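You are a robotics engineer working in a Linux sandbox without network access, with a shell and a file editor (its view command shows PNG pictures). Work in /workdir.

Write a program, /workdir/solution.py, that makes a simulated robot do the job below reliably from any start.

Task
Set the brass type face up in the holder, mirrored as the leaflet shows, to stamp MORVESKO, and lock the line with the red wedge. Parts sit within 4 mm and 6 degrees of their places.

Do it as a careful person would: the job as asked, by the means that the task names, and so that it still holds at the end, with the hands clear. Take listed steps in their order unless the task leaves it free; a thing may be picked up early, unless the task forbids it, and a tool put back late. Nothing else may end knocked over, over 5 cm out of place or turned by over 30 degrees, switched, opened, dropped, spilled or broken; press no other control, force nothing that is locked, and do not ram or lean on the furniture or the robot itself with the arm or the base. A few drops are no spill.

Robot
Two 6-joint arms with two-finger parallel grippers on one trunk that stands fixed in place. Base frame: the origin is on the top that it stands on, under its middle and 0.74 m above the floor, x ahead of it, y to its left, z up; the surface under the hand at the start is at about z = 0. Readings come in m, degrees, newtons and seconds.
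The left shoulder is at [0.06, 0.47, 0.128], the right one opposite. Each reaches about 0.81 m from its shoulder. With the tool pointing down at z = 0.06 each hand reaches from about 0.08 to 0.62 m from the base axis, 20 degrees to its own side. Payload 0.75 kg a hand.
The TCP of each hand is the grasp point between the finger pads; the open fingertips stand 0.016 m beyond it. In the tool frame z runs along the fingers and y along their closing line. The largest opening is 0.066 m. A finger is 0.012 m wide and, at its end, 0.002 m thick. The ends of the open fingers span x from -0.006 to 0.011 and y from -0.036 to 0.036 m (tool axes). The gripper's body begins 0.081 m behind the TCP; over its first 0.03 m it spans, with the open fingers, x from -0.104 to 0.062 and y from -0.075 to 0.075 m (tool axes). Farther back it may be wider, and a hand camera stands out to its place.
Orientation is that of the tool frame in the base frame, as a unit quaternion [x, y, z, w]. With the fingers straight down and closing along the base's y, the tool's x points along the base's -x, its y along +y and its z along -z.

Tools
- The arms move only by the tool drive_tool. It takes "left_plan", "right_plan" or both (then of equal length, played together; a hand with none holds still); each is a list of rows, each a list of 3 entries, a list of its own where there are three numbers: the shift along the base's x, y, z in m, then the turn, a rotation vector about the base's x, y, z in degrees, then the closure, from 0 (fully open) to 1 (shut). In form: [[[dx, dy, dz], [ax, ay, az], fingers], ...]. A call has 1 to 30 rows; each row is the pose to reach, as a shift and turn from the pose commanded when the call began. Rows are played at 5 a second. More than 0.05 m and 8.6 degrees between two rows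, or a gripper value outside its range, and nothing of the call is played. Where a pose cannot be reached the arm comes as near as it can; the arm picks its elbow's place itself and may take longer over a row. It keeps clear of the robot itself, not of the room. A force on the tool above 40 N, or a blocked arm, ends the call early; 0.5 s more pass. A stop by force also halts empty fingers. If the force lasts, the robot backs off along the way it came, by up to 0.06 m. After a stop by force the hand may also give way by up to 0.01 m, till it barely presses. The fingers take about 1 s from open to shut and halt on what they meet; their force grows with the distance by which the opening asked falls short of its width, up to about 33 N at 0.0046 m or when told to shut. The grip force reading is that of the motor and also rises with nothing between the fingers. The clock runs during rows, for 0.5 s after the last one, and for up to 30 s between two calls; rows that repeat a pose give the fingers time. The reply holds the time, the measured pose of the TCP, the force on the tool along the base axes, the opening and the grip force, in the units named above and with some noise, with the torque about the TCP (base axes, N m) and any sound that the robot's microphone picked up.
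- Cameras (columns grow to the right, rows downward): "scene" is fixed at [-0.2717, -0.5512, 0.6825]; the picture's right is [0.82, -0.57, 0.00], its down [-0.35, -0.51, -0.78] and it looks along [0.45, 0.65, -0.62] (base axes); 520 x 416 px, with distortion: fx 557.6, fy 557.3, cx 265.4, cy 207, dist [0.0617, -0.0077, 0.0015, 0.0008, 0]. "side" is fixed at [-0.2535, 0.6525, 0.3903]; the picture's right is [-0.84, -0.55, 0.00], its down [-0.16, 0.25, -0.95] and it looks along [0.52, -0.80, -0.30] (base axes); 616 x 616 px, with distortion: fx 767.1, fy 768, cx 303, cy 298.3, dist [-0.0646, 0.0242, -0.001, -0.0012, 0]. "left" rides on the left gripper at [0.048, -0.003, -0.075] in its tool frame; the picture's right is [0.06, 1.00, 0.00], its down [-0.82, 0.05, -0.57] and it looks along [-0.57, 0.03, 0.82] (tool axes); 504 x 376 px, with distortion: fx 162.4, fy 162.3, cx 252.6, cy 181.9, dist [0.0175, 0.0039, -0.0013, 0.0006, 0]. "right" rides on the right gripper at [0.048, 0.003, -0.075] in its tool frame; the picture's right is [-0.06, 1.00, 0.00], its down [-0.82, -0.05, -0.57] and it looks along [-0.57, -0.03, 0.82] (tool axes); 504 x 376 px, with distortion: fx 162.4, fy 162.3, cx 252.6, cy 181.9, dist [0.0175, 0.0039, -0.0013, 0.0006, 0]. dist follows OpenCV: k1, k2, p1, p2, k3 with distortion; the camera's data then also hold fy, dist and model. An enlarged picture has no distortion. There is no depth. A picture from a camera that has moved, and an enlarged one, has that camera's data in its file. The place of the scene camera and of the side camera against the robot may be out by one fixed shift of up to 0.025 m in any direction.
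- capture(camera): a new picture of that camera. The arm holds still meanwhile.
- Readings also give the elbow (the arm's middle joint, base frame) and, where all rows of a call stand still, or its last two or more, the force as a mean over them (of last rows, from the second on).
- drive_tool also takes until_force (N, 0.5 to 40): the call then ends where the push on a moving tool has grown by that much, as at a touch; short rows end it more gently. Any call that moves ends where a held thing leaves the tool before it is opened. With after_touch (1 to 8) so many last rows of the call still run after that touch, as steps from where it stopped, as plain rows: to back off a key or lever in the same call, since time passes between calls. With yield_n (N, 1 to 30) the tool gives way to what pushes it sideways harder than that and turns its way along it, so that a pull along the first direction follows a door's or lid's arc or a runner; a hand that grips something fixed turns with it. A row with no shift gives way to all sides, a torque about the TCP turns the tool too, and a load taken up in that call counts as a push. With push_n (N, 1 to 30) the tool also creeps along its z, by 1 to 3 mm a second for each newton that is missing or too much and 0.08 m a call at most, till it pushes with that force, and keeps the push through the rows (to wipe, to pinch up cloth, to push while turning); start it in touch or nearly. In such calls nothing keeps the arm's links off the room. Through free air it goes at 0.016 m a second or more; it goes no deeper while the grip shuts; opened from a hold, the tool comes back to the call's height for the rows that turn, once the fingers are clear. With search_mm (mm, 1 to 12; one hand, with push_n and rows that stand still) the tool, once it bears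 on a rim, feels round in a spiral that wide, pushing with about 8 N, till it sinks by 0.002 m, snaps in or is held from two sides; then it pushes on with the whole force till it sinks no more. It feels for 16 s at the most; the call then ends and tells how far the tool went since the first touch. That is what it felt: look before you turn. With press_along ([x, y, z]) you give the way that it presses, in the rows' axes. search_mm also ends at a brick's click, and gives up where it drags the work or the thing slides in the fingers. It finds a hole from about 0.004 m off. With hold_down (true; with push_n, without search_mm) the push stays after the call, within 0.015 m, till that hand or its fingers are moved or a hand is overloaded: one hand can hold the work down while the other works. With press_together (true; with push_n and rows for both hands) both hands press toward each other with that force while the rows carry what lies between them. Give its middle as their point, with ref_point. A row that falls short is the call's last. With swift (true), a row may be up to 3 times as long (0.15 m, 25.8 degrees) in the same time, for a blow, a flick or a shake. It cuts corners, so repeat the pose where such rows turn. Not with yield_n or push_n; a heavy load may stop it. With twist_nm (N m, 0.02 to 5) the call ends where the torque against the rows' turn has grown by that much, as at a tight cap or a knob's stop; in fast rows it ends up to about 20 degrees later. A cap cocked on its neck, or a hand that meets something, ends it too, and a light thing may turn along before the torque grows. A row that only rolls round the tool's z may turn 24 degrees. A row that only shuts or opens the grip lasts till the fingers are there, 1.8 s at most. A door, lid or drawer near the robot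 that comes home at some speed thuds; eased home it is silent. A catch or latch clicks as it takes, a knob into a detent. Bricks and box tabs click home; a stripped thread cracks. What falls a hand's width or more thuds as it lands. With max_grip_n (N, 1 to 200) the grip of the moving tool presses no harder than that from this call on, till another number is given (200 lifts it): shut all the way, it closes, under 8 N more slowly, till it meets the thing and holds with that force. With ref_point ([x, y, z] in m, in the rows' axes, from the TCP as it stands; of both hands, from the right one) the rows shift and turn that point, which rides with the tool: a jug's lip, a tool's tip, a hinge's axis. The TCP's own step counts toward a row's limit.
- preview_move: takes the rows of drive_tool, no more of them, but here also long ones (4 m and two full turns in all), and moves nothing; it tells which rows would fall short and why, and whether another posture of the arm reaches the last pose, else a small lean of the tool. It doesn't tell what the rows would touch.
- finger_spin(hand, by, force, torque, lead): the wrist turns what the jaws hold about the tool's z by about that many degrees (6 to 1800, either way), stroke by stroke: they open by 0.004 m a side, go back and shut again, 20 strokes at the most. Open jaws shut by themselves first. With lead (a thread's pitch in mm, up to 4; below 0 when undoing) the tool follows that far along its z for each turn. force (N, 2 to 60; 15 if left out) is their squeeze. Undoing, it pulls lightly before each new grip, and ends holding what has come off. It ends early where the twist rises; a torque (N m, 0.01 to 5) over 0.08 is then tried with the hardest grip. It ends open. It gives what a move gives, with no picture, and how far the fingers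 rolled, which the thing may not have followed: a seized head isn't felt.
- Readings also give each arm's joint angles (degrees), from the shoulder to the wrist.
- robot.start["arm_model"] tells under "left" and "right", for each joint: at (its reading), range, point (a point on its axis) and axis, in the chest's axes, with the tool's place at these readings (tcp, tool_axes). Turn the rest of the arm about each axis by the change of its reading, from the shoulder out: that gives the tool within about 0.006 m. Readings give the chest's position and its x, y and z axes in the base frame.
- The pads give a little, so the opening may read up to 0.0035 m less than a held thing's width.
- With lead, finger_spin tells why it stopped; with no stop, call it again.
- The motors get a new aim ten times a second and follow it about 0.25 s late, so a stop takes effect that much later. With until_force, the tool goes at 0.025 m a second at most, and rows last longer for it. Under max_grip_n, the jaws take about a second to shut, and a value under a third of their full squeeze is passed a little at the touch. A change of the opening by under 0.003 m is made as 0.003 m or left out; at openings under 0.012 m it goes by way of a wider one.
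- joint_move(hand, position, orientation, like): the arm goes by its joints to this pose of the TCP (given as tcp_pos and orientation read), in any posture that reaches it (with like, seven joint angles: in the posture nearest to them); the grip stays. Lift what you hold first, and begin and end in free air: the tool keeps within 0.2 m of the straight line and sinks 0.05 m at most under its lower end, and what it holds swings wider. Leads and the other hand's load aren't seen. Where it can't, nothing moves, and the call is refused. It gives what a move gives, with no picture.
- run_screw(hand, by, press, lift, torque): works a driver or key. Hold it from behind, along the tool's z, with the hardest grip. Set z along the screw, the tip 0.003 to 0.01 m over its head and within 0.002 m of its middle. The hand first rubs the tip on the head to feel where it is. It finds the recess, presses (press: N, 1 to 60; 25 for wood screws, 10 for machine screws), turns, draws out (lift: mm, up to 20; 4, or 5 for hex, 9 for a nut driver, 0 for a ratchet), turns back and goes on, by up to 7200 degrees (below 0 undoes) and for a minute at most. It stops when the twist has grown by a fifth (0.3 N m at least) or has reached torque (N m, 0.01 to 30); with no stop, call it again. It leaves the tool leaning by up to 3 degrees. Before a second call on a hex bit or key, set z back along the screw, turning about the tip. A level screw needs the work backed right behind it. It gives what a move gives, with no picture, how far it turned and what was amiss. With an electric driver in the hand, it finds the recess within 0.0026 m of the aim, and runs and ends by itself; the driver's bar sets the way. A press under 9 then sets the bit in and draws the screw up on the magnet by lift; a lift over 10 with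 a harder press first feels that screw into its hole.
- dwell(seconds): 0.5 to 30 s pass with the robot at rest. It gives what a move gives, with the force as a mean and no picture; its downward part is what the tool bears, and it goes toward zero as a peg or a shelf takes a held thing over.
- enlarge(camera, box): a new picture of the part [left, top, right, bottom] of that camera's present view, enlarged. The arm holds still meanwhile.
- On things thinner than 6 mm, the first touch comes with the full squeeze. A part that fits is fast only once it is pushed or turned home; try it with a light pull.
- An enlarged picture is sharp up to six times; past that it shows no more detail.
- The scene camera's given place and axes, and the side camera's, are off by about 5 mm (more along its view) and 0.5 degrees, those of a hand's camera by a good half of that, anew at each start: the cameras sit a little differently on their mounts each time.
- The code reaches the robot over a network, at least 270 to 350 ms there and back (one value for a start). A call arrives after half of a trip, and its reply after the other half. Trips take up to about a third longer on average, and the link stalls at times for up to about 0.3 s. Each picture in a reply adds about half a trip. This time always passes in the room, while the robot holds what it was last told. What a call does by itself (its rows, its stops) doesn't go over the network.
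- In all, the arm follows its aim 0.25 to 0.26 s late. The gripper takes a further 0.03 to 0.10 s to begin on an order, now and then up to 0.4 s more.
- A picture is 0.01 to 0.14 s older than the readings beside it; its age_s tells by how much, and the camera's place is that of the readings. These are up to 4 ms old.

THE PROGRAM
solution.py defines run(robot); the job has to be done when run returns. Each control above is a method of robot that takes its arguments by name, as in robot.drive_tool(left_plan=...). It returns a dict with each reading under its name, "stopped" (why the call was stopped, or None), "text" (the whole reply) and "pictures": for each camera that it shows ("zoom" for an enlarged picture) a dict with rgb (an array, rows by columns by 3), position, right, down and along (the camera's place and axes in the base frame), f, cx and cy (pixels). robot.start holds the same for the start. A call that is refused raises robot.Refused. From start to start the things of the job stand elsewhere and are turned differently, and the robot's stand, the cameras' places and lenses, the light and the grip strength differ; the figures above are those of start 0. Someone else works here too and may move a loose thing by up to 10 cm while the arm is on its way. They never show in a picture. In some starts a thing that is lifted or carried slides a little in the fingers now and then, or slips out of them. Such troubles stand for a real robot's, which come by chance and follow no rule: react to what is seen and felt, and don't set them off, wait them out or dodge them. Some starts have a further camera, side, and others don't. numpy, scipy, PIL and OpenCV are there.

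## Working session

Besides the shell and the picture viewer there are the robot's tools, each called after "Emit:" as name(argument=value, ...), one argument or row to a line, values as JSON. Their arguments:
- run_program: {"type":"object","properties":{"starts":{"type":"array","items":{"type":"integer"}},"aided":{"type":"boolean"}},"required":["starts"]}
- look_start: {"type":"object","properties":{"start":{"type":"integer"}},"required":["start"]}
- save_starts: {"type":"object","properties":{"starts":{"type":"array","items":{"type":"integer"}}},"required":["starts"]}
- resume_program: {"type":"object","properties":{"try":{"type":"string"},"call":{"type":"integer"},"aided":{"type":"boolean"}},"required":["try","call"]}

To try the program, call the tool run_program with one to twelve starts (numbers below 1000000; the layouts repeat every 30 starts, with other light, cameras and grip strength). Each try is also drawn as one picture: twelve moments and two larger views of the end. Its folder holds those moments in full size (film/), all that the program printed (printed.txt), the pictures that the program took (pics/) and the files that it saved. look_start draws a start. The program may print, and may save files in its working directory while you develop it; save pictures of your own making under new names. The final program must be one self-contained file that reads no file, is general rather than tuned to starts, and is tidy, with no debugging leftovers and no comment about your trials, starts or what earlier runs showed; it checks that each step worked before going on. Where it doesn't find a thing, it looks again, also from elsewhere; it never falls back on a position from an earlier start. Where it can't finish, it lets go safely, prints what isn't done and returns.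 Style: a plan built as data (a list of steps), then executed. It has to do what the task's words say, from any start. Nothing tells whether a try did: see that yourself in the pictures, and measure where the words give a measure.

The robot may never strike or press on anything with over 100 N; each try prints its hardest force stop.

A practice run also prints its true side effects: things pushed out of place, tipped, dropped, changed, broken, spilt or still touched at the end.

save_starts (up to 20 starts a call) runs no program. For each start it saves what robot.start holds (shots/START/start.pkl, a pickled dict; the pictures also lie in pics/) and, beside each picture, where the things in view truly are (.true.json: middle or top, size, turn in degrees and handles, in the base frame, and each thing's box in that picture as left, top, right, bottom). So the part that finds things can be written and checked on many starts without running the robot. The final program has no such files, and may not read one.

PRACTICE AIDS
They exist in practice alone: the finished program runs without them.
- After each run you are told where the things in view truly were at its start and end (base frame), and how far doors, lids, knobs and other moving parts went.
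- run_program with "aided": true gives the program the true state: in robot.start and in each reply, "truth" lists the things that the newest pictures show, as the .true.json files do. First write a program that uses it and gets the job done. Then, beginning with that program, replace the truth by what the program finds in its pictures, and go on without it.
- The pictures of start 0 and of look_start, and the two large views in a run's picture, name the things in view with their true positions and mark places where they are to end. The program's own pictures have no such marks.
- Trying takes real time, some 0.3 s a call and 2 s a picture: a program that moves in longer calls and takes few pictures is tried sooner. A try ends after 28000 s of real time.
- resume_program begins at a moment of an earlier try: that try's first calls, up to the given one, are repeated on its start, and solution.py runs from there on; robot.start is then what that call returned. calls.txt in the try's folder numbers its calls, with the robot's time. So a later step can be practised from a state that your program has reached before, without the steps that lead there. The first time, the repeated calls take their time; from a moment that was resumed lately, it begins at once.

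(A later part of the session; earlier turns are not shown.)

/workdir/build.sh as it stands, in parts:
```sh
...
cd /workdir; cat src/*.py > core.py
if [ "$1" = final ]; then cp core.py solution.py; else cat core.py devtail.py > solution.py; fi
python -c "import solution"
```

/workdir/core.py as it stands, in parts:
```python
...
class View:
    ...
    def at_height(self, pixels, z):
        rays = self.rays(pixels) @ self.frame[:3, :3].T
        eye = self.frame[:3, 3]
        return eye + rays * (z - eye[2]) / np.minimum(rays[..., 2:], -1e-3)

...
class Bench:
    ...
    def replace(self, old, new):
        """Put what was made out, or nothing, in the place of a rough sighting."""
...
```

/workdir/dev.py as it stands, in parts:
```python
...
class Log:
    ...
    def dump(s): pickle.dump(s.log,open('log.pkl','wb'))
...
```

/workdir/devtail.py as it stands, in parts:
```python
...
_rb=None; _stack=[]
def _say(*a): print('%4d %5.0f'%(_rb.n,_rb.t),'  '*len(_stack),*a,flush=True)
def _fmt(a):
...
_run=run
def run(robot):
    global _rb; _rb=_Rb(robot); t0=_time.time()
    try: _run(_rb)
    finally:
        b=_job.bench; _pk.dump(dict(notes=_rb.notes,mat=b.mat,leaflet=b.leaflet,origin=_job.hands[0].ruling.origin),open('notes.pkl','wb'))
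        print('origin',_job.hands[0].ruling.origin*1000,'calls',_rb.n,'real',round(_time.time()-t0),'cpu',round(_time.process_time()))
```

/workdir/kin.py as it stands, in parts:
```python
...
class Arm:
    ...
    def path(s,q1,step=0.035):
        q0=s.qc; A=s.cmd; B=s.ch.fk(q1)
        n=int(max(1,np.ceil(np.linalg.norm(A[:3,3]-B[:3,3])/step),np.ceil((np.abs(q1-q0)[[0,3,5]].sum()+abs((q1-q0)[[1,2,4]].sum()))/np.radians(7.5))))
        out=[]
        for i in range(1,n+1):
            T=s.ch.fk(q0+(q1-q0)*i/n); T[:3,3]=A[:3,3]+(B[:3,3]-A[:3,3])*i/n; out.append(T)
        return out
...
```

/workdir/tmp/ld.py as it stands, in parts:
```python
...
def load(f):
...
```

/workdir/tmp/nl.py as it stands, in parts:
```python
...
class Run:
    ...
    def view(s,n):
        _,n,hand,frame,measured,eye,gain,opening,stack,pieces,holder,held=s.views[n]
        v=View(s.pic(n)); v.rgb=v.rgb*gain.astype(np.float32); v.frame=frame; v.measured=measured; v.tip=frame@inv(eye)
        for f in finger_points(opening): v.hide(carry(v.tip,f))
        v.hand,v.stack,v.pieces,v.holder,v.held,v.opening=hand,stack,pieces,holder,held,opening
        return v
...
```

```bash
cd /workdir && cat src/70_job.py
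```

```text
# ---------------------------------------------------------------------------- the job

HOVER = shift(z=35 * MM)
BEARINGS = np.arange(12) * 30 * DEG
VIEWING_TURNS = np.array([hand_down(0, 0, 0, yaw * DEG, lean * DEG)
                          for yaw in range(0, 360, 30) for lean in (0, -18, 18)])

# Where each arm looks from: x, distance to its side, turn of the camera toward that side, lean.
SURVEY = [(0.25, 0.33, 90, -15), (0.26, 0.25, 90, 0), (0.25, 0.14, 90, 0), (0.25, 0.03, 90, 0),
          (0.24, 0.10, 160, 0), (0.26, 0.20, 20, -12), (0.27, 0.24, -60, 12)]
SEARCH = [(0.30, 0.42, 90, -15), (0.32, 0.30, 90, 0), (0.30, 0.17, 90, 0), (0.30, 0.06, 90, -10),
          (0.21, 0.08, 90, -10), (0.17, 0.18, 90, 0), (0.16, 0.28, 90, 0)]


def turn_between(a, b):
    return abs((a - b + np.pi) % (2 * np.pi) - np.pi)


class Job:
    """The two arms at work; only one is over the bench at a time."""

    def __init__(self, robot):
        self.robot, ruling = robot, Ruling()
        self.hands = [Hand(robot, name, ruling) for name in ("left", "right")]
        self.bench = Bench([hand.chain.shoulder for hand in self.hands])
        self.planner = Planner(self.hands, self.bench)
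        self.active = self.held = None
        self.doubts = 0

    # ---- getting about

    @staticmethod
    def parked(hand):
        return hand_down(0.27, hand.side * 0.45, 0.2, -hand.side * 0.5)

    def route(self, hand, goal):
        """Poses that lead up, across and over the goal without touching anything; or None."""
        obstacles = self.bench.obstacles(self.held and self.held[0])
        load = carry(inv(self.held[1].grip), hull_of(self.held[0].kind)) if self.held else ()

        def spare(tips):
            return clearance(obstacles, tips, hand.opening, load)

        for height, detour in product(TRAVEL_HEIGHTS, (None, 0.26, 0.32, 0.2)):
            start, end = raised([hand.tip, goal], height)
            between = [] if detour is None else [shift(detour - tip[0, 3]) @ tip for tip in (start, end)]
            tips = [start, *between, end]
            joints = [hand.joints_for(tip) for tip in tips]
            way = hand.tip_at(np.vstack([hand.way(a, b, 20 * MM) for a, b in zip(joints, joints[1:])]))
            in_reach = hand.slack(way).min() > min(hand.slack(start), 0) - 4 * DEG * (detour is None)
            if in_reach and spare(way) >= min(0, spare(hand.tip), spare(goal)) - 0.1 * MM:
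                return tips
        return None

    def engage(self, hand):
        """Make this the working hand, after moving the other one aside."""
        other, self.active = self.active, self.active or hand
        if other not in (None, hand):
            self.travel(other, self.parked(other))
            self.active = hand

    def travel(self, hand, goal):
        self.engage(hand)
        tips = self.route(hand, goal)
        if tips is None:
            self.planner.failed += [goal, inv(HOVER) @ goal]
            raise Trouble("no free way for the arm")
        if tips[0][2, 3] > hand.tip[2, 3] + 10 * MM:
            hand.move(tips[0])
        hand.move(*tips[1:])
        if norm(difference(hand.tip, goal)[:3]) > 5 * MM:
            hand.move(goal)

    # ---- looking

    def look(self, hand):
        view = hand.look()
        if self.bench.holder is not None:
            if self.held:
                self.held[0].frame = view.tip @ inv(self.held[1].grip)
            self.bench.notice(view.without([(self.held[0].frame, np.full(3, 15 * MM))] if self.held else []))
        return view

    def sweep(self, stations):
        """Wide pictures by both arms from these stations."""
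        views = []
        for hand in sorted(self.hands, key=lambda hand: hand is not self.active):
            self.open_wide(hand)
            for x, y, yaw, lean in stations:
                tip = hand_down(x, hand.side * y, 0.115, -hand.side * yaw * DEG, lean * DEG)
                if hand.slack(tip) > 0 and clearance(self.bench.obstacles(), tip, FULL_OPENING) > 0:
                    self.travel(hand, tip)
                    views.append(self.look(hand))
        return views

    def open_wide(self, hand):
        if hand.closure > 0:
            self.travel(hand, raised(hand.tip, TRAVEL_HEIGHTS[0]))
            hand.set_opening(FULL_OPENING)

    def viewpoints(self, place, bearings):
        """Hands and poses that show a place at a slant from these compass directions, nearest first."""
        options = []
        for hand, bearing in product(self.hands, bearings):
            eye, tips = place + 0.15 * np.array([0.65 * np.cos(bearing), 0.65 * np.sin(bearing), 1]), VIEWING_TURNS.copy()
            tips[:, :3, 3] = eye - tips[:, :3, :3] @ hand.eye[:3, 3]
            right, down, ahead = ((place - eye) @ (tips @ hand.eye)[:, :3, :3]).T
            above_fingers = (np.abs(right) < 0.8 * ahead) & (down < -0.4 * ahead)
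            between_fingers = (np.abs(right) < 0.12 * ahead) & (down < 0.25 * ahead)
            costs = (np.abs(hand.joints_for(tips) - hand.joints).sum(1) + 10 * (1 + tips[:, 2, 2]) + 2 * strain(hand, tips)
                     + 3 * (hand is not self.active) + 2 * (self.bench.inside_mat(eye) < 0))
            usable = (down > -0.85 * ahead) & (above_fingers | between_fingers) & np.isfinite(costs)
            options += [(cost, hand, tip) for cost, tip in zip(costs[usable], tips[usable])]
        return [option[1:] for option in sorted(options, key=lambda option: option[0])]

    def view_of(self, place, bearings, radius=27 * MM):
        """An enlarged picture of a place from one of these compass directions, or None."""
        for hand, tip in self.viewpoints(place, bearings):
            untried = all(norm(tip - failed) > 0.01 for failed in self.planner.failed)
            if untried and clearance(self.bench.obstacles(), tip, FULL_OPENING) > 3 * MM:
                self.open_wide(hand)
                self.travel(hand, tip)
                return hand.zoom(self.look(hand), place, radius)
        return None

    def wedge_in_slot(self, view, middles):
        """The wedge, if it stands in the slot at about one of these places."""
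        seat = self.bench.seat(len(LINE))
        for middle in middles:
            if self.bench.in_slot(middle) and abs(middle[2] - seat[2, 3]) < MM:
                frame = fit_wedge(view, seat @ shift(x=carry(inv(seat), middle)[0]))
                return None if frame is None else Piece(WEDGE, frame)
        return None

    def examine(self, rough):
        """Find out what a roughly known piece is and how it lies."""
        kind, bearings, silhouettes, piece = WEDGE if rough.kind == WEDGE else UNREAD, BEARINGS, [], None
        for tries in range(1, 6):
            lying = piece is not None and abs(piece.frame[2, 2]) < 0.7
            toward_face = BEARINGS[turn_between(BEARINGS, heading(piece.frame[:3, 2])) < 25 * DEG] if lying else ()
            view = self.view_of(rough.place, toward_face) or self.view_of(rough.place, bearings)
            if view is None:
                break
            taken = heading(view.frame[:3, 3] - rough.place)
            bearings = bearings[turn_between(bearings, taken) > (70 if tries < 3 else 40) * DEG]
            view = self.bench.masked(view, rough)
            silhouette = Silhouette(view, kind, rough.place, self.bench.in_slot(rough.place))
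            if silhouette.found:
                silhouettes.append(silhouette)
                rough.frame = shift(*view.at_height(silhouette.middle, rough.place[2]))
                middles = self.bench.standing_places(view, rough.place)
                piece = self.wedge_in_slot(view, middles) if kind == WEDGE else read_upright(view, middles)
            elif tries > len(silhouettes) + 1:
                break
            if piece is None and len(silhouettes) >= 3:
                piece = make_out(silhouettes, kind)
            if piece is not None and (piece.kind != UNREAD or tries > 3):
                break
        if piece is None and len(silhouettes) == 2:
            piece = make_out(silhouettes, kind)
        self.bench.replace(rough, piece)

    def examine_all(self):
        while rough := [piece for piece in self.bench.loose if not piece.sure]:
            here = self.active.tip[:3, 3]
            self.examine(min(rough, key=lambda piece: norm(piece.place - here) + (piece.place[1] * self.active.side < 0)))

    def find_label(self, piece):
        """Turn the frame of a letter that looks alike both ways round so that its label is at its foot."""
        frames, unviewed = [piece.frame @ spin(z=angle * DEG) for angle in ALIKE_TURNS[piece.kind]], BEARINGS
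        for _ in range(4):
            sides = np.array([heading(-frame[:3, 1]) for frame in frames])
            shown = (turn_between(unviewed[:, None], sides) < 53 * DEG).sum(1)
            view = next(filter(None, (self.view_of(piece.place, unviewed[shown == count]) for count in (2, 1))), None)
            if view is None:
                break
            unviewed = unviewed[turn_between(unviewed, heading(view.frame[:3, 3] - piece.place)) > 20 * DEG]
            offset = self.relocate(view, piece)
            labels = [bears_label(self.bench.masked(view, piece), shift(*offset) @ frame) for frame in frames]
            frames = [shift(*offset) @ frame for frame, label in zip(frames, labels) if (label if any(labels) else label is None)]
            if len(frames) < 2:
                break
        piece.frame, piece.sense_known = (frames or [piece.frame])[0], True

    def relocate(self, view, piece):
        """Update a loose piece from a close picture; returns how far it lay from where it was thought to be."""
        frame = self.bench.refind(view, piece)
        if frame is None:
            piece.sure, self.bench.dismissed = False, []
            raise Trouble(f"the {piece.kind} is not where it was")
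        offset, piece.frame = frame[:3, 3] - piece.place, frame
        return offset

    def find(self, kind):
        """A loose piece of this kind; failing that, a type whose face could not be seen."""
        for stations in ((), SURVEY[:4], SEARCH):
            if stations:
                self.bench.dismissed = []
                self.sweep(stations)
            self.examine_all()
            found = [piece for piece in self.bench.loose if piece.kind == kind]
            if not found and kind != WEDGE and stations:
                found = [piece for piece in self.bench.loose if piece.kind == UNREAD]
            if found:
                return min(found, key=lambda piece: piece.place[1] - self.bench.in_slot(piece.place))
        raise Trouble(f"the {kind} can't be found")

    # ---- handling

    def pick(self, piece, hold):
        hand, width = hold.hand, hold.width(piece.kind)
        self.travel(hand, HOVER @ piece.frame @ hold.grip)
        hand.set_opening(width + FINGER_ROOM)
        if norm(self.relocate(hand.zoom(self.look(hand), piece.place, 27 * MM), piece)) > 8 * MM:
            raise Trouble(f"the {piece.kind} has moved")
        tip = piece.frame @ hold.grip
        if hand.slack(tip) < -0.2 * DEG or not self.planner.has_room(hold, piece, piece.frame, -2.5 * MM):
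            raise Trouble(f"no room to take the {piece.kind}")
        up = np.cross(tip[:3, 1], np.cross((0, 0, 1), tip[:3, 1]))
        hand.settle(shift(*up * 19 * MM) @ tip)
        piece.sure = False
        self.planner.failed.append(tip)
        hand.move(tip, pace=10 * MM)
        if norm(difference(hand.tip, tip)[:3]) > 7 * MM:
            raise Trouble(f"the fingers didn't come down beside the {piece.kind}")
        if norm(difference(hand.tip, tip)[:3]) > 1.2 * MM:
            hand.settle(tip, (1.2 * MM, 1.2 * MM, 0.8 * MM), tries=2)
        hand.set_opening(0)
        if abs(hand.opening + 0.85 * MM - width) > (5 if piece.kind == UNREAD else 1.3) * MM:
            hand.set_opening(max(width, hand.opening) + FINGER_ROOM)
            raise Trouble(f"the fingers didn't close squarely on the {piece.kind}")
        self.planner.failed.pop()
        self.bench.loose.remove(piece)
        piece.sure = True
        self.held = piece, replace(hold, grip=hold.grip @ shift(*carry(inv(tip), hand.tip[:3, 3]) * (1, 0, 1)))
        hand.move(HOVER @ tip, pace=12 * MM, free=False)

    def check_held(self):
        piece, hold = self.held
        if hold.hand.opening < 8 * MM:
            raise Trouble(f"the {piece.kind} slipped out")

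    def release(self):
        piece, hold = self.held
        self.check_held()
        piece.frame = hold.hand.tip @ inv(hold.grip)
        hold.hand.set_opening(hold.hand.opening + MM + FINGER_ROOM)
        self.held = None
        self.bench.loose.append(piece)
        hold.hand.move(shift(z=40 * MM) @ hold.hand.tip, pace=12 * MM, free=False)

    def put_down(self, goal):
        """Set the held piece on the mat; one that was tipped on the way has to be examined anew."""
        piece, hold = self.held
        tip, was_upright = goal @ hold.grip, piece.upright
        self.travel(hold.hand, HOVER @ tip)
        self.check_held()
        self.look(hold.hand)
        if self.bench.room_at(goal[:3, 3]) < 18 * MM:
            raise Trouble("something is in the way on the mat")
        hold.hand.settle(shift(z=8 * MM) @ tip, (1.5 * MM,) * 3)
        hold.hand.move(shift(z=-2 * MM) @ tip, pace=4 * MM, free=False)
        if hold.hand.tip[2, 3] > tip[2, 3] + MM:
            hold.hand.move(shift(z=-5 * MM) @ tip, pace=4 * MM, free=False)
        piece.sure = was_upright and goal[2, 2] > 0.999
        self.release()
        piece.frame = shift(*(piece.place - goal[:3, 3]) * (1, 1, 0)) @ goal

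    def aim_at_seat(self, index):
        """Measure the holder and the held piece in one picture; a piece that has slid is to be taken anew."""
        piece, hold = self.held
        self.travel(hold.hand, HOVER @ entry_of(self.bench, index) @ hold.grip)
        self.check_held()
        wide = self.look(hold.hand)
        view = hold.hand.zoom(wide, piece.place - (0, 0, 8 * MM), 40 * MM)
        holder = fit_holder([view.without([piece.box])], self.bench.holder)
        if holder is None:
            self.bench.holder = None
            raise Trouble("the holder is not where it was")
        self.bench.holder = holder
        if any(self.bench.in_slot(other.place) for other in self.bench.loose):
            raise Trouble("something lies in the slot")
        piece.frame = view.tip @ inv(hold.grip)
        seen = refind(view.without([self.bench.handle]), piece)
        if seen is None or norm(seen[:3, 3] - piece.place) > (2 + self.doubts) * MM:
            self.doubts += 1
            raise Trouble(f"the {piece.kind} has slid in the fingers")
        hold.grip = shift(x=piece.frame[:3, 0] @ (piece.place - seen[:3, 3])) @ hold.grip

    def enter_slot(self, index, aside):
        """Lower the held piece to just above the slot's floor; False if it comes to rest on the rim."""
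        self.aim_at_seat(index)
        hold = self.held[1]
        entry = entry_of(self.bench, index) @ shift(y=aside) @ hold.grip
        hold.hand.settle(shift(z=15 * MM) @ entry, (0.4 * MM, MM, MM))
        hold.hand.move(shift(z=2 * MM) @ entry, pace=6 * MM, free=False)
        return hold.hand.tip[2, 3] < entry[2, 3] + 7.5 * MM

    def insert(self, index):
        """Lower the held piece into the slot, slide it against the line and press it onto the floor."""
        piece, hold = self.held
        if not any(self.enter_slot(index, aside * MM) for aside in (0, 0, 1.3, -1.3)):
            raise Trouble(f"the {piece.kind} doesn't go into the slot")
        hand, seat = hold.hand, self.bench.seat(index)
        seated, overshoot = seat @ hold.grip, (0 if piece.kind == WEDGE else MM) * seat[:3, 0]
        hand.move(shift(*2 * overshoot + (0, 0, 2 * MM)) @ seated, pace=3 * MM, free=False)
        hand.move(shift(*overshoot - (0, 0, 3 * MM)) @ seated, pace=3 * MM, free=False)
        self.release()
        piece.frame = seat
        if not self.is_seated(hand.zoom(self.look(hand), piece.place, 35 * MM), piece, 1.8 + 0.4 * self.doubts):
            piece.sure, self.doubts = False, self.doubts + 1
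            raise Trouble(f"the {piece.kind} doesn't sit right")
        self.bench.loose.remove(piece)
        self.bench.line.append(piece)
        self.doubts = 0

    def is_seated(self, view, piece, millimetres):
        seen = self.bench.refind(view, piece)
        return (seen is not None and norm(seen[:3, 3] - piece.place) < min(millimetres, 3.2) * MM
                and turn_between(heading(seen[:3, 0]), heading(piece.frame[:3, 0])) < 8 * DEG)

    def recover(self):
        """After trouble: lift the hand clear, and set down or look for what it held."""
        hand = self.active
        if hand is None:
            return
        if not hand.aim_known:
            hand.back_off(TRAVEL_HEIGHTS[0])
        if self.held and hand.opening < 8 * MM:
            piece, self.held = self.held[0], None
            self.bench.dismissed = []
            self.bench.loose.append(Piece(piece.kind, shift(*hand.tip[:2, 3], MAT_Z + 10 * MM), sure=False))
        if self.bench.holder is None and self.bench.mat is not None:
            self.survey()
        if self.held:
            piece, hold = self.held
            frame = hand.tip @ inv(hold.grip)
            goal = self.planner.put_down(hold, piece, pose(frame[:3, :3]))
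            if goal is None:
                raise Trouble("no place to set the piece down")
            self.put_down(goal)
            piece.sure = False

    # ---- the steps

    def get_ready(self):
        for hand in self.hands:
            hand.take_stand(hand.joints_for(self.parked(hand)))
            hand.find_swing_limit()
            if not hand.aim_known:
                raise Trouble("an arm was stopped")

    def survey(self):
        """Calibrate the arms on the mat's ruling, and find the mat, the holder, the leaflet and the pieces."""
        views = []
        for stations in (SURVEY, SEARCH):
            views += [view for view in self.sweep(stations) if view.measured]
            mat = find_mat(views) if views else None
            holder = None if mat is None else find_holder(views, mat)
            if holder is not None:
                self.bench.mat, self.bench.holder, self.bench.leaflet = mat, holder, find_leaflet(views, mat)
                for view in views:
                    self.bench.notice(view)
                return
        raise Trouble("the holder can't be found")

    def sight_fingertips(self):
        """Show each camera its own fingertips against bare mat."""
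        for hand in sorted(self.hands, key=lambda hand: hand is not self.active):
            self.open_wide(hand)
            tips = np.array([hand_down(x, y, 0.065, yaw * DEG) for x, y, _ in self.bench.free_spots()
                             for yaw in range(0, 360, 45)])
            eyes, fingers = (tips @ hand.eye)[:, None, :3, 3], finger_outline(FULL_OPENING)[0][::8]
            sights = fingers @ np.swapaxes(tips[:, :3, :3], 1, 2) + tips[:, None, :3, 3] - eyes
            behind = eyes + sights * (MAT_Z + 5 * MM - eyes[..., 2:]) / sights[..., 2:]
            costs = strain(hand, tips) - np.minimum(self.bench.room_at(behind), 25 * MM).mean(1) / MM
            costs += 0.1 * np.abs(hand.joints_for(tips) - hand.joints).sum(1)
            free = (tips[k] for k in np.argsort(costs)
                    if np.isfinite(costs[k]) and clearance(self.bench.obstacles(), tips[k], FULL_OPENING) > 8 * MM)
            for tip in islice(free, 0, 40, 5):
                self.travel(hand, tip)
                if sight_fingers(hand):
                    break
            else:
                raise Trouble("the fingertips can't be seen")

    def set_piece(self, last):
        """Work till the line is set up to this place of the sequence."""
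        for _ in range(20):
            index = len(self.bench.line)
            if index > last:
                return
            piece = self.find(SEQUENCE[index])
            strays = [other for other in self.bench.loose
                      if self.bench.in_slot(other.place) and (other is not piece or other.kind == WEDGE)]
            if strays:
                piece, move = strays[0], self.planner.transfer(strays[0], FACES, lambda rest: (), -2 * MM)
            else:
                if piece.kind in ALIKE_TURNS and piece.upright and not piece.sense_known:
                    self.find_label(piece)
                move = self.planner.next_move(piece, index)
            if move is None:
                piece.sure = False
                raise Trouble(f"there is no way to take hold of the {piece.kind}")
            hold, goal = move
            self.pick(piece, hold)
            if goal is None:
                self.insert(index)
            else:
                self.put_down(goal)
                piece.sure &= not strays
        raise Trouble("the piece doesn't get to its seat")

    def press_wedge(self):
        """Push the wedge home with the shut fingers."""
        wedge = self.bench.line[-1]
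        top = wedge.frame @ shift(z=WEDGE_SIZE[2] / 2)
        holds = [Hold(hand, grip_from(np.array([0, 0, -1]), np.array([0, sign, 0]), lean * DEG, 0), abs(lean) / 12)
                 for hand, sign, lean in product(self.hands, (1, -1), (0, 10, -10, 20, -20, 30, -30))]
        hold = min((hold for hold in holds if clearance(self.bench.obstacles(wedge), top @ hold.grip, 0) > -MM),
                   key=lambda hold: self.planner.effort(hold, top) + 0.3 * (hold.hand is not self.active))
        hand, tip = hold.hand, top @ hold.grip
        self.travel(hand, HOVER @ tip)
        self.look(hand)
        hand.set_opening(0)
        hand.settle(shift(z=8 * MM) @ tip, (MM, MM, 1.5 * MM))
        hand.move(shift(z=-13 * MM) @ tip, pace=3 * MM, free=False)
        height = hand.tip[2, 3] - tip[2, 3]
        hand.move(HOVER @ tip, pace=10 * MM, free=False)
        if height > 3 * MM:
            raise Trouble("the wedge stands proud")

    def inspect(self):
        """Look at the line from its side, where a piece that stands proud shows too; set anew what is amiss."""
        bench = self.bench
        if len(bench.line) < len(SEQUENCE):
            self.set_piece(len(LINE))
            self.press_wedge()
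        for first in range(0, len(SEQUENCE), 3):
            doubtful, sides = bench.line[first:first + 3], np.array([0, 30, -30, 180, 150, -150, 60, -60]) * DEG
            for _ in range(3):
                view = self.view_of(bench.line[first + 1].place, sides, 36 * MM) if doubtful else None
                if view is not None:
                    sides = sides[turn_between(sides, heading(view.frame[:3, 3] - bench.line[first + 1].place)) > 20 * DEG]
                    doubtful = [piece for piece in doubtful if not self.is_seated(view, piece, 3)]
            if doubtful:
                index = bench.line.index(doubtful[0])
                bench.loose += bench.line[index:]
                bench.line, doubtful[0].sure = bench.line[:index], False
                raise Trouble(f"the {doubtful[0].kind} doesn't sit right")

    def withdraw(self):
        hand = self.active
        if hand is not None:
            self.travel(hand, self.parked(hand))
            hand.set_opening(FULL_OPENING)

    def let_go(self):
        """Lower what is still held onto whatever is below it, and open the fingers."""
        if self.held:
            hand = self.held[1].hand
            try:
                hand.play([hand.joints_for(shift(z=MAT_Z - hand.tip[2, 3]) @ hand.tip)], until_force=8)
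            except Halted:
                pass
            self.held = None
            hand.set_opening(hand.opening + FINGER_ROOM)
            hand.back_off(TRAVEL_HEIGHTS[0])

    def attempt(self, action, *arguments, tries=10):
        """Do a step, recovering from trouble in between; returns what went wrong at last, or None."""
        trouble = None
        for _ in range(tries):
            try:
                if trouble is not None:
                    self.recover()
                return action(self, *arguments)
            except (Trouble, self.robot.Refused) as error:
                trouble = error
        return trouble


PLAN = [
    ("move the arms aside", Job.get_ready),
    ("survey the bench", Job.survey),
    ("sight the fingertips", Job.sight_fingertips),
    ("read the types", Job.examine_all),
    *[(f"set the {letter}", Job.set_piece, index) for index, letter in enumerate(LINE)],
    ("put in the wedge", Job.set_piece, len(LINE)),
    ("push the wedge home", Job.press_wedge),
    ("inspect the line", Job.inspect),
    ("take the hands clear", Job.withdraw),
]


def run(robot):
    job = Job(robot)
    for number, (title, *step) in enumerate(PLAN):
        trouble = job.attempt(*step)
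        if trouble is not None:
            for action in (Job.recover, Job.let_go, Job.withdraw):
                job.attempt(action, tries=2)
            print(f"Stopped because {trouble}. Not done: " + "; ".join(step[0] for step in PLAN[number:]))
            return
        print("Done:", title)
```

```bash
cd /workdir && cat tmp/nl.py tmp/t9.py tmp/t12.py; ls runs; ls runs/013_start7 | head; du -sh runs; df -h . | tail -1
```

```text
import sys,pickle,json,glob,os
sys.path.insert(0,'/workdir')
import numpy as np, cv2
from core import *
np.set_printoptions(precision=2,suppress=True,linewidth=200)
class Run:
    def __init__(s,name):
        s.dir='/workdir/runs/'+name; d=pickle.load(open(s.dir+'/notes.pkl','rb')); s.__dict__.update(d)
        s.calls={n[1]:n for n in s.notes if n[0]=='call'}; s.views={n[1]:n for n in s.notes if n[0]=='view'}
        fs=sorted((x for x in glob.glob(s.dir+'/pics/*.png') if not os.path.basename(x).startswith('000')),key=lambda x:int(os.path.basename(x).split('_')[0]))
        ns=[n for n,c in s.calls.items() if c[2] in('capture','enlarge')]
        if len(fs)!=len(ns): print('pics',len(fs),'calls',len(ns))
        s.files=dict(zip(ns,fs))
    def reading(s,n):
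        return next(s.calls[k][4] for k in range(n,0,-1) if 'left_tcp_pos' in s.calls[k][4])
    def pic(s,n):
        f=s.files.get(n)
        if not f: return None
        p=json.load(open(f[:-4]+'.json')); p['rgb']=cv2.imread(f)[...,::-1]; return p
    def view(s,n):
        _,n,hand,frame,measured,eye,gain,opening,stack,pieces,holder,held=s.views[n]
        v=View(s.pic(n)); v.rgb=v.rgb*gain.astype(np.float32); v.frame=frame; v.measured=measured; v.tip=frame@inv(eye)
        for f in finger_points(opening): v.hide(carry(v.tip,f))
        v.hand,v.stack,v.pieces,v.holder,v.held,v.opening=hand,stack,pieces,holder,held,opening
        return v
def tcp(r,h):
    return pose(Rotation.from_quat(r[h+'_orientation']).as_matrix(),r[h+'_tcp_pos'])
from nl import *
import time
R=Run('012_start1')
for ns in ((71,75),(159,164,168),(159,164,168,171),(279,284,288),(220,225,229,236)):
    sil=[]
    for n in ns:
        V=R.view(n); c=V.at_height(V.size/2,0.021); sil.append(Silhouette(V,UNREAD,c,False))
    kind=UNREAD; views=[s.view for s in sil]
    fits = [fit_silhouettes(sil, kind, frame, ANY_WAY, width) for width in ([14.5 * MM, 18 * MM]) for frame in rough_frames(sil, kind, width, 7)]
    fits.sort(key=lambda fit: fit[0])
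    print(ns)
    for m,f in fits[:5]: print('  %.2f'%m,f[:3,3]/MM,f[:3,2],f[:3,0])
    frame=fits[0][1]
    quarters = tuple(angle + nudge for angle in range(0, 360, 90) for nudge in (-5, 0, 5))
    for off in (0,0.5,1):
      for k,face in enumerate(FACES):
        F=frame @ face @ shift(z=abs(face[:3, 2]) @ size_of(kind) / 2 + RELIEF *off)
        for n,v in zip(ns,views):
            if v.facing(F)>0.3:
                s,l,f=read_glyph(v,F,4*MM,quarters)
                if s>0.5:
                    g,sh=fit_glyph(v,l,f,ANY_WAY)
                    print('     off',off,'face',k,'view',n,'facing %.2f score %.2f'%(v.facing(F),s),l,'share %.2f'%sh, 'sil %.2f'%fit_silhouettes(sil,l,f,ANY_WAY)[0])
from nl import *
rows=[]
for s in (1,2,7,8,10,14,16,17,19,24,28,30):
    R=Run('013_start%d'%s)
    H=[v[10] for v in R.views.values() if v[10] is not None][0]
    tr0=R.calls[19][4]['truth']
    b=Bench([]); b.mat=R.mat; b.leaflet=R.leaflet; b.holder=H
    alltr={}
    hb=[t for c in R.calls.values() for t in c[4].get('truth',[]) if 'holder' in t['name']][0]
    off=H[:3,3]-np.array([hb['centre'][0]-0.0528,hb['centre'][1],HOLDER_TOP])
    k=0
    for n,v in R.views.items():
        if R.calls[n][2]!='capture' or not v[4] or v[11]: continue
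        k+=1
        if k>45: break
        V=R.view(n); tr=[t for t in R.calls[n][4]['truth'] if 'type' == t['name'][-4:] or 'wedge' in t['name']]
        V=V.without([b.handle,*b.cleats])
        matl=np.median(V.light[mat_mask(V.rgb)])
        for kind in (UNREAD,WEDGE):
            for patch in patches(V,kind,3):
                outline = V.at_height(cv2.convexHull(patch.astype(np.int32))[:, 0], MAT_Z + 10 * MM)
                m = cv2.moments((outline[:, :2] / MM).astype(np.float32))
                if not(m["m00"] > 90 and norm(np.ptp(outline, axis=0)) < 0.1): continue
                p=np.array([m["m10"] / m["m00"] * MM, m["m01"] / m["m00"] * MM, outline[0, 2]])
                if V.facing(shift(*p))<np.cos(55*DEG): continue
                d=min([norm(V.at_height(V.project(p),t['centre'][2])-off-t['centre']) for t in tr]+[1])
                val=(V.red if kind==WEDGE else V.brass)[patch[:,1],patch[:,0]]; li=V.light[patch[:,1],patch[:,0]]/matl
                w=min(cv2.minAreaRect((outline[:,:2]/MM).astype(np.float32))[1])
                leaf=box_distance(*R.leaflet,V.at_height(V.project(p),0))
                hl=carry(inv(H),p)
                rows.append((s,n,kind==WEDGE,d/MM,m['m00'],w,np.percentile(val,80),np.percentile(li,90),leaf/MM,b.inside_mat(p)/MM,hl[0]/MM,hl[1]/MM))
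rows=np.array(rows); np.save('blobs.npy',rows)
003_start0
004_start0
005_start14
005_start2
005_start3
005_start5
006_start4
007_start4
008_start4
009_start1
010_start4
011_start1
011_start12
011_start18
012_start1
012_start4
013_start1
013_start10
013_start14
013_start16
013_start17
013_start19
013_start2
013_start24
013_start28
013_start30
013_start7
013_start8
calls.txt
film
film.png
notes.pkl
pics
printed.txt
solution.py
1.4G	runs
/dev/vda        252G  2.9G   79G   4% /
```

```bash
cd /workdir && cp -r src tmp/src_013 && python - <<'EOF'
import re
p='devtail.py'; s=open(p).read()
s=s.replace("def _say(*a): print('%4d %5.0f'%(_rb.n,_rb.t),'  '*len(_stack),*a,flush=True)",
"_tr=[]\ndef _say(*a): _tr.append(' '.join(map(str,('%4d %5.0f'%(_rb.n,_rb.t),'  '*len(_stack),*a))))")
s=s.replace("        print('origin'","        open('trace.txt','w').write('\\n'.join(_tr)+'\\n')\n        print('troubles',sum('TROUBLE' in l for l in _tr),'time',round(_rb.t),'origin'")
s=s.replace("    try: _run(_rb)\n","    import builtins\n    globals()['print']=lambda *a,**k:_say(*a) if a[0]=='Done:' else builtins.print(*a,**k)\n    try: _run(_rb)\n")
open(p,'w').write(s)
EOF
tail -12 devtail.py; cd tmp; python - <<'EOF'
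from nl import *
R=Run('013_start19')
for n in list(range(110,130))+list(range(412,432)):
    if n in R.views: print(n,R.calls[n][2],R.views[n][8],[ (t['name'],t['centre'],t.get('yaw'),t.get('tilt')) for t in R.calls[n][4].get('truth',[]) if abs(t.get('tilt',0))>20 and 'leaf' not in t['name']])
EOF
```

```text
    global _job; _init(self,robot); _job=self
Job.__init__=_i
_run=run
def run(robot):
    global _rb; _rb=_Rb(robot); t0=_time.time()
    import builtins
    globals()['print']=lambda *a,**k:_say(*a) if a[0]=='Done:' else builtins.print(*a,**k)
    try: _run(_rb)
    finally:
        b=_job.bench; _pk.dump(dict(notes=_rb.notes,mat=b.mat,leaflet=b.leaflet,origin=_job.hands[0].ruling.origin),open('notes.pkl','wb'))
        open('trace.txt','w').write('\n'.join(_tr)+'\n')
        print('troubles',sum('TROUBLE' in l for l in _tr),'time',round(_rb.t),'origin',_job.hands[0].ruling.origin*1000,'calls',_rb.n,'real',round(_time.time()-t0),'cpu',round(_time.process_time()))
110 capture ['examine'] [('brass type', [0.215, -0.39, 0.009], 173.0, 90)]
111 enlarge ['examine'] [('brass type', [0.215, -0.39, 0.009], 173.0, 90)]
113 capture ['examine'] [('brass type', [0.215, -0.39, 0.009], 173.0, 90)]
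114 enlarge ['examine'] [('brass type', [0.215, -0.39, 0.009], 173.0, 90)]
116 capture ['examine'] [('brass type', [0.215, -0.39, 0.009], 173.0, 90)]
117 enlarge ['examine'] [('brass type', [0.215, -0.39, 0.009], 173.0, 90)]
120 capture ['examine'] [('brass type', [0.215, -0.39, 0.009], 173.0, 90)]
121 enlarge ['examine'] [('brass type', [0.215, -0.39, 0.009], 173.0, 90)]
125 capture ['examine'] [('brass type', [0.215, -0.39, 0.009], 173.0, 90)]
126 enlarge ['examine'] [('brass type', [0.215, -0.39, 0.009], 173.0, 90)]
129 capture ['examine'] [('brass type', [0.215, -0.39, 0.009], 173.0, 90)]
416 capture ['set_piece', 'find', 'examine'] [('brass type', [0.302, -0.097, 0.024], -135.0, 180)]
417 enlarge ['set_piece', 'find', 'examine'] [('brass type', [0.302, -0.097, 0.024], -135.0, 180)]
420 capture ['set_piece', 'find', 'examine'] [('brass type', [0.302, -0.097, 0.024], -135.0, 180)]
421 enlarge ['set_piece', 'find', 'examine'] [('brass type', [0.302, -0.097, 0.024], -135.0, 180)]
424 capture ['set_piece', 'find', 'examine'] [('brass type', [0.302, -0.097, 0.024], -135.0, 180)]
425 enlarge ['set_piece', 'find', 'examine'] [('brass type', [0.302, -0.097, 0.024], -135.0, 180)]
427 capture ['set_piece', 'find', 'examine'] [('brass type', [0.302, -0.097, 0.024], -135.0, 180)]
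428 enlarge ['set_piece', 'find', 'examine'] [('brass type', [0.302, -0.097, 0.024], -135.0, 180)]
430 capture ['set_piece', 'find', 'examine'] [('brass type', [0.302, -0.097, 0.024], -135.0, 180)]
431 enlarge ['set_piece', 'find', 'examine'] [('brass type', [0.302, -0.097, 0.024], -135.0, 180)]
```

```bash
cd /workdir/tmp; cat > t13.py <<'EOF'
from nl import *
import glob
cases=[]
for d in sorted(glob.glob('/workdir/runs/01[23]_*')):
    name=os.path.basename(d); R=Run(name); cur=[];last=None
    for n,v in R.views.items():
        if R.calls[n][2]!='enlarge' or v[8][-1]!='examine': continue
        V=R.view(n); c=V.at_height(V.size/2,0.021)
        tr=[t for t in R.calls[n][4].get('truth',[]) if t['name'].endswith('type') or 'wedge' in t['name']]
        if not tr: continue
        t=min(tr,key=lambda t:norm(np.array(t['centre'])-c))
        if norm(np.array(t['centre'])-c)>0.025 or t.get('tilt',0)<10: 
            last=None; continue
        key=tuple(np.round(t['centre'],2))
        if key!=last: cases.append([name,t,[]]); last=key
        cases[-1][2].append(n)
for c in cases: print(c[0],c[1]['name'],c[1]['centre'],c[1]['size'],c[1]['yaw'],c[1]['tilt'],c[2])
pickle.dump(cases,open('lying.pkl','wb'))
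EOF
python t13.py
```

```text
012_start1 brass type [0.082, 0.105, 0.009] [0.019, 0.018, 0.023] 103.0 90 [71, 75]
012_start1 brass type [0.25, 0.025, 0.021] [0.019, 0.018, 0.023] 165.0 90 [159, 164, 168, 171, 220, 225, 229, 236, 279, 284, 288]
012_start4 locking wedge [0.303, 0.027, 0.022] [0.02, 0.018, 0.02] -139.0 90 [514, 518, 521]
013_start1 brass type [0.082, 0.105, 0.009] [0.019, 0.018, 0.023] 103.0 90 [71, 75]
013_start10 brass type [0.184, 0.113, 0.01] [0.019, 0.018, 0.023] -116.0 90 [71, 74, 82]
013_start10 brass type [0.184, 0.113, 0.01] [0.019, 0.018, 0.023] -116.0 90 [152, 156]
013_start10 brass type [0.275, 0.052, 0.022] [0.019, 0.018, 0.023] 23.0 90 [256, 260, 264]
013_start17 brass type [0.18, 0.202, 0.009] [0.017, 0.018, 0.023] 68.0 90 [73, 77, 82]
013_start17 brass type [0.177, -0.282, 0.007] [0.014, 0.018, 0.023] -119.0 90 [161, 166, 171, 174]
013_start17 brass type [0.179, -0.281, 0.007] [0.014, 0.018, 0.023] 8.0 90 [562, 565, 570, 574]
013_start17 brass type [0.352, -0.047, 0.019] [0.014, 0.018, 0.023] 163.0 90 [608, 612, 616]
013_start17 brass type [0.351, 0.077, 0.021] [0.017, 0.018, 0.023] -42.0 90 [736, 740, 745, 750]
013_start19 brass type [0.215, -0.39, 0.009] [0.014, 0.018, 0.023] 173.0 90 [114, 117, 121, 126]
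013_start19 brass type [0.302, -0.097, 0.024] [0.014, 0.018, 0.023] -135.0 180 [417, 421, 425, 428]
013_start2 brass type [0.13, -0.167, 0.009] [0.016, 0.018, 0.023] -80.0 90 [141, 146, 150]
013_start2 brass type [0.302, 0.027, 0.021] [0.016, 0.018, 0.023] 120.0 90 [328, 331, 337, 340]
013_start24 locking wedge [0.133, -0.152, 0.009] [0.02, 0.018, 0.02] -121.0 90 [117, 120, 124]
013_start24 brass type [0.127, -0.073, 0.007] [0.014, 0.018, 0.023] 0.0 90 [147, 151, 154, 158]
013_start24 brass type [0.302, -0.049, 0.019] [0.014, 0.018, 0.023] -117.0 90 [481, 485, 488]
013_start24 locking wedge [0.303, -0.047, 0.021] [0.02, 0.018, 0.02] 30.0 90 [663, 666, 670]
013_start30 brass type [0.325, -0.128, 0.021] [0.017, 0.018, 0.023] -153.0 90 [277, 281, 285, 288]
013_start7 brass type [0.176, 0.169, 0.01] [0.019, 0.018, 0.023] 173.0 90 [99, 103, 106, 109, 113, 118]
013_start7 locking wedge [0.192, -0.189, 0.009] [0.02, 0.018, 0.02] 90.0 90 [158, 161, 165]
013_start7 brass type [0.178, 0.2, 0.009] [0.019, 0.018, 0.023] 81.0 90 [213, 216, 219, 223, 227]
013_start7 brass type [0.352, 0.029, 0.021] [0.019, 0.018, 0.023] 30.0 90 [266, 269, 275]
013_start7 brass type [0.287, -0.179, 0.021] [0.014, 0.018, 0.023] -97.0 90 [567]
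013_start7 brass type [0.287, -0.179, 0.021] [0.014, 0.018, 0.023] -97.0 90 [573, 577]
013_start7 brass type [0.287, -0.179, 0.021] [0.014, 0.018, 0.023] -97.0 90 [608, 615, 618, 621]
013_start7 brass type [0.287, -0.179, 0.021] [0.014, 0.018, 0.023] -97.0 90 [671, 678, 681, 684]
013_start7 brass type [0.287, -0.179, 0.021] [0.014, 0.018, 0.023] -97.0 90 [702, 706, 711, 714]
013_start7 brass type [0.287, -0.179, 0.021] [0.014, 0.018, 0.023] -97.0 90 [778, 786, 789, 792]
013_start7 brass type [0.287, -0.179, 0.021] [0.014, 0.018, 0.023] -97.0 90 [865, 871, 874, 877]
013_start7 brass type [0.287, -0.179, 0.021] [0.014, 0.018, 0.023] -97.0 90 [927, 932, 937, 940]
013_start7 brass type [0.287, -0.179, 0.021] [0.014, 0.018, 0.023] -97.0 90 [1027]
013_start7 brass type [0.287, -0.179, 0.021] [0.014, 0.018, 0.023] -97.0 90 [1034, 1038]
013_start7 brass type [0.287, -0.179, 0.021] [0.014, 0.018, 0.023] -97.0 90 [1099, 1104, 1107, 1110]
013_start7 brass type [0.287, -0.179, 0.021] [0.014, 0.018, 0.023] -97.0 90 [1173, 1178, 1181, 1184]
013_start8 brass type [0.181, 0.115, 0.009] [0.017, 0.018, 0.023] -90.0 90 [110, 114, 117]
013_start8 brass type [0.35, 0.077, 0.021] [0.017, 0.018, 0.023] -75.0 90 [478, 482, 487]
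```

```bash
cd /workdir/tmp; cat > t14.py <<'EOF'
from nl import *
cases=pickle.load(open('lying.pkl','rb'))
rows=[]
runs={}
sel=[c for c in cases if 'type' in c[1]['name'] and not (c[0]=='013_start7' and c[2][0]>690) and len(c[2])>1]
for name,t,ns in sel:
    R=runs.setdefault(name,None) or Run(name); runs[name]=R
    ims=[]
    for n in ns[:4]:
        im=np.clip(R.view(n).rgb,0,255).astype(np.uint8)[...,::-1]
        h,w=im.shape[:2]; im=cv2.resize(im[:,(w-h)//2:(w+h)//2],(200,200),interpolation=cv2.INTER_AREA).copy()
        cv2.putText(im,name[4:]+' %d'%n,(2,12),0,0.4,(255,255,255),1); ims.append(im)
    ims+=[np.zeros((200,200,3),np.uint8)]*(4-len(ims)); rows.append(np.hstack(ims))
if len(rows)%2: rows.append(rows[0]*0)
half=len(rows)//2
print(len(rows))
im=np.hstack([np.vstack(rows[:half]),np.vstack(rows[half:])])
cv2.imwrite('m1.png',im[:1200]); cv2.imwrite('m2.png',im[1200:])
EOF
python t14.py
```

```text
26
```

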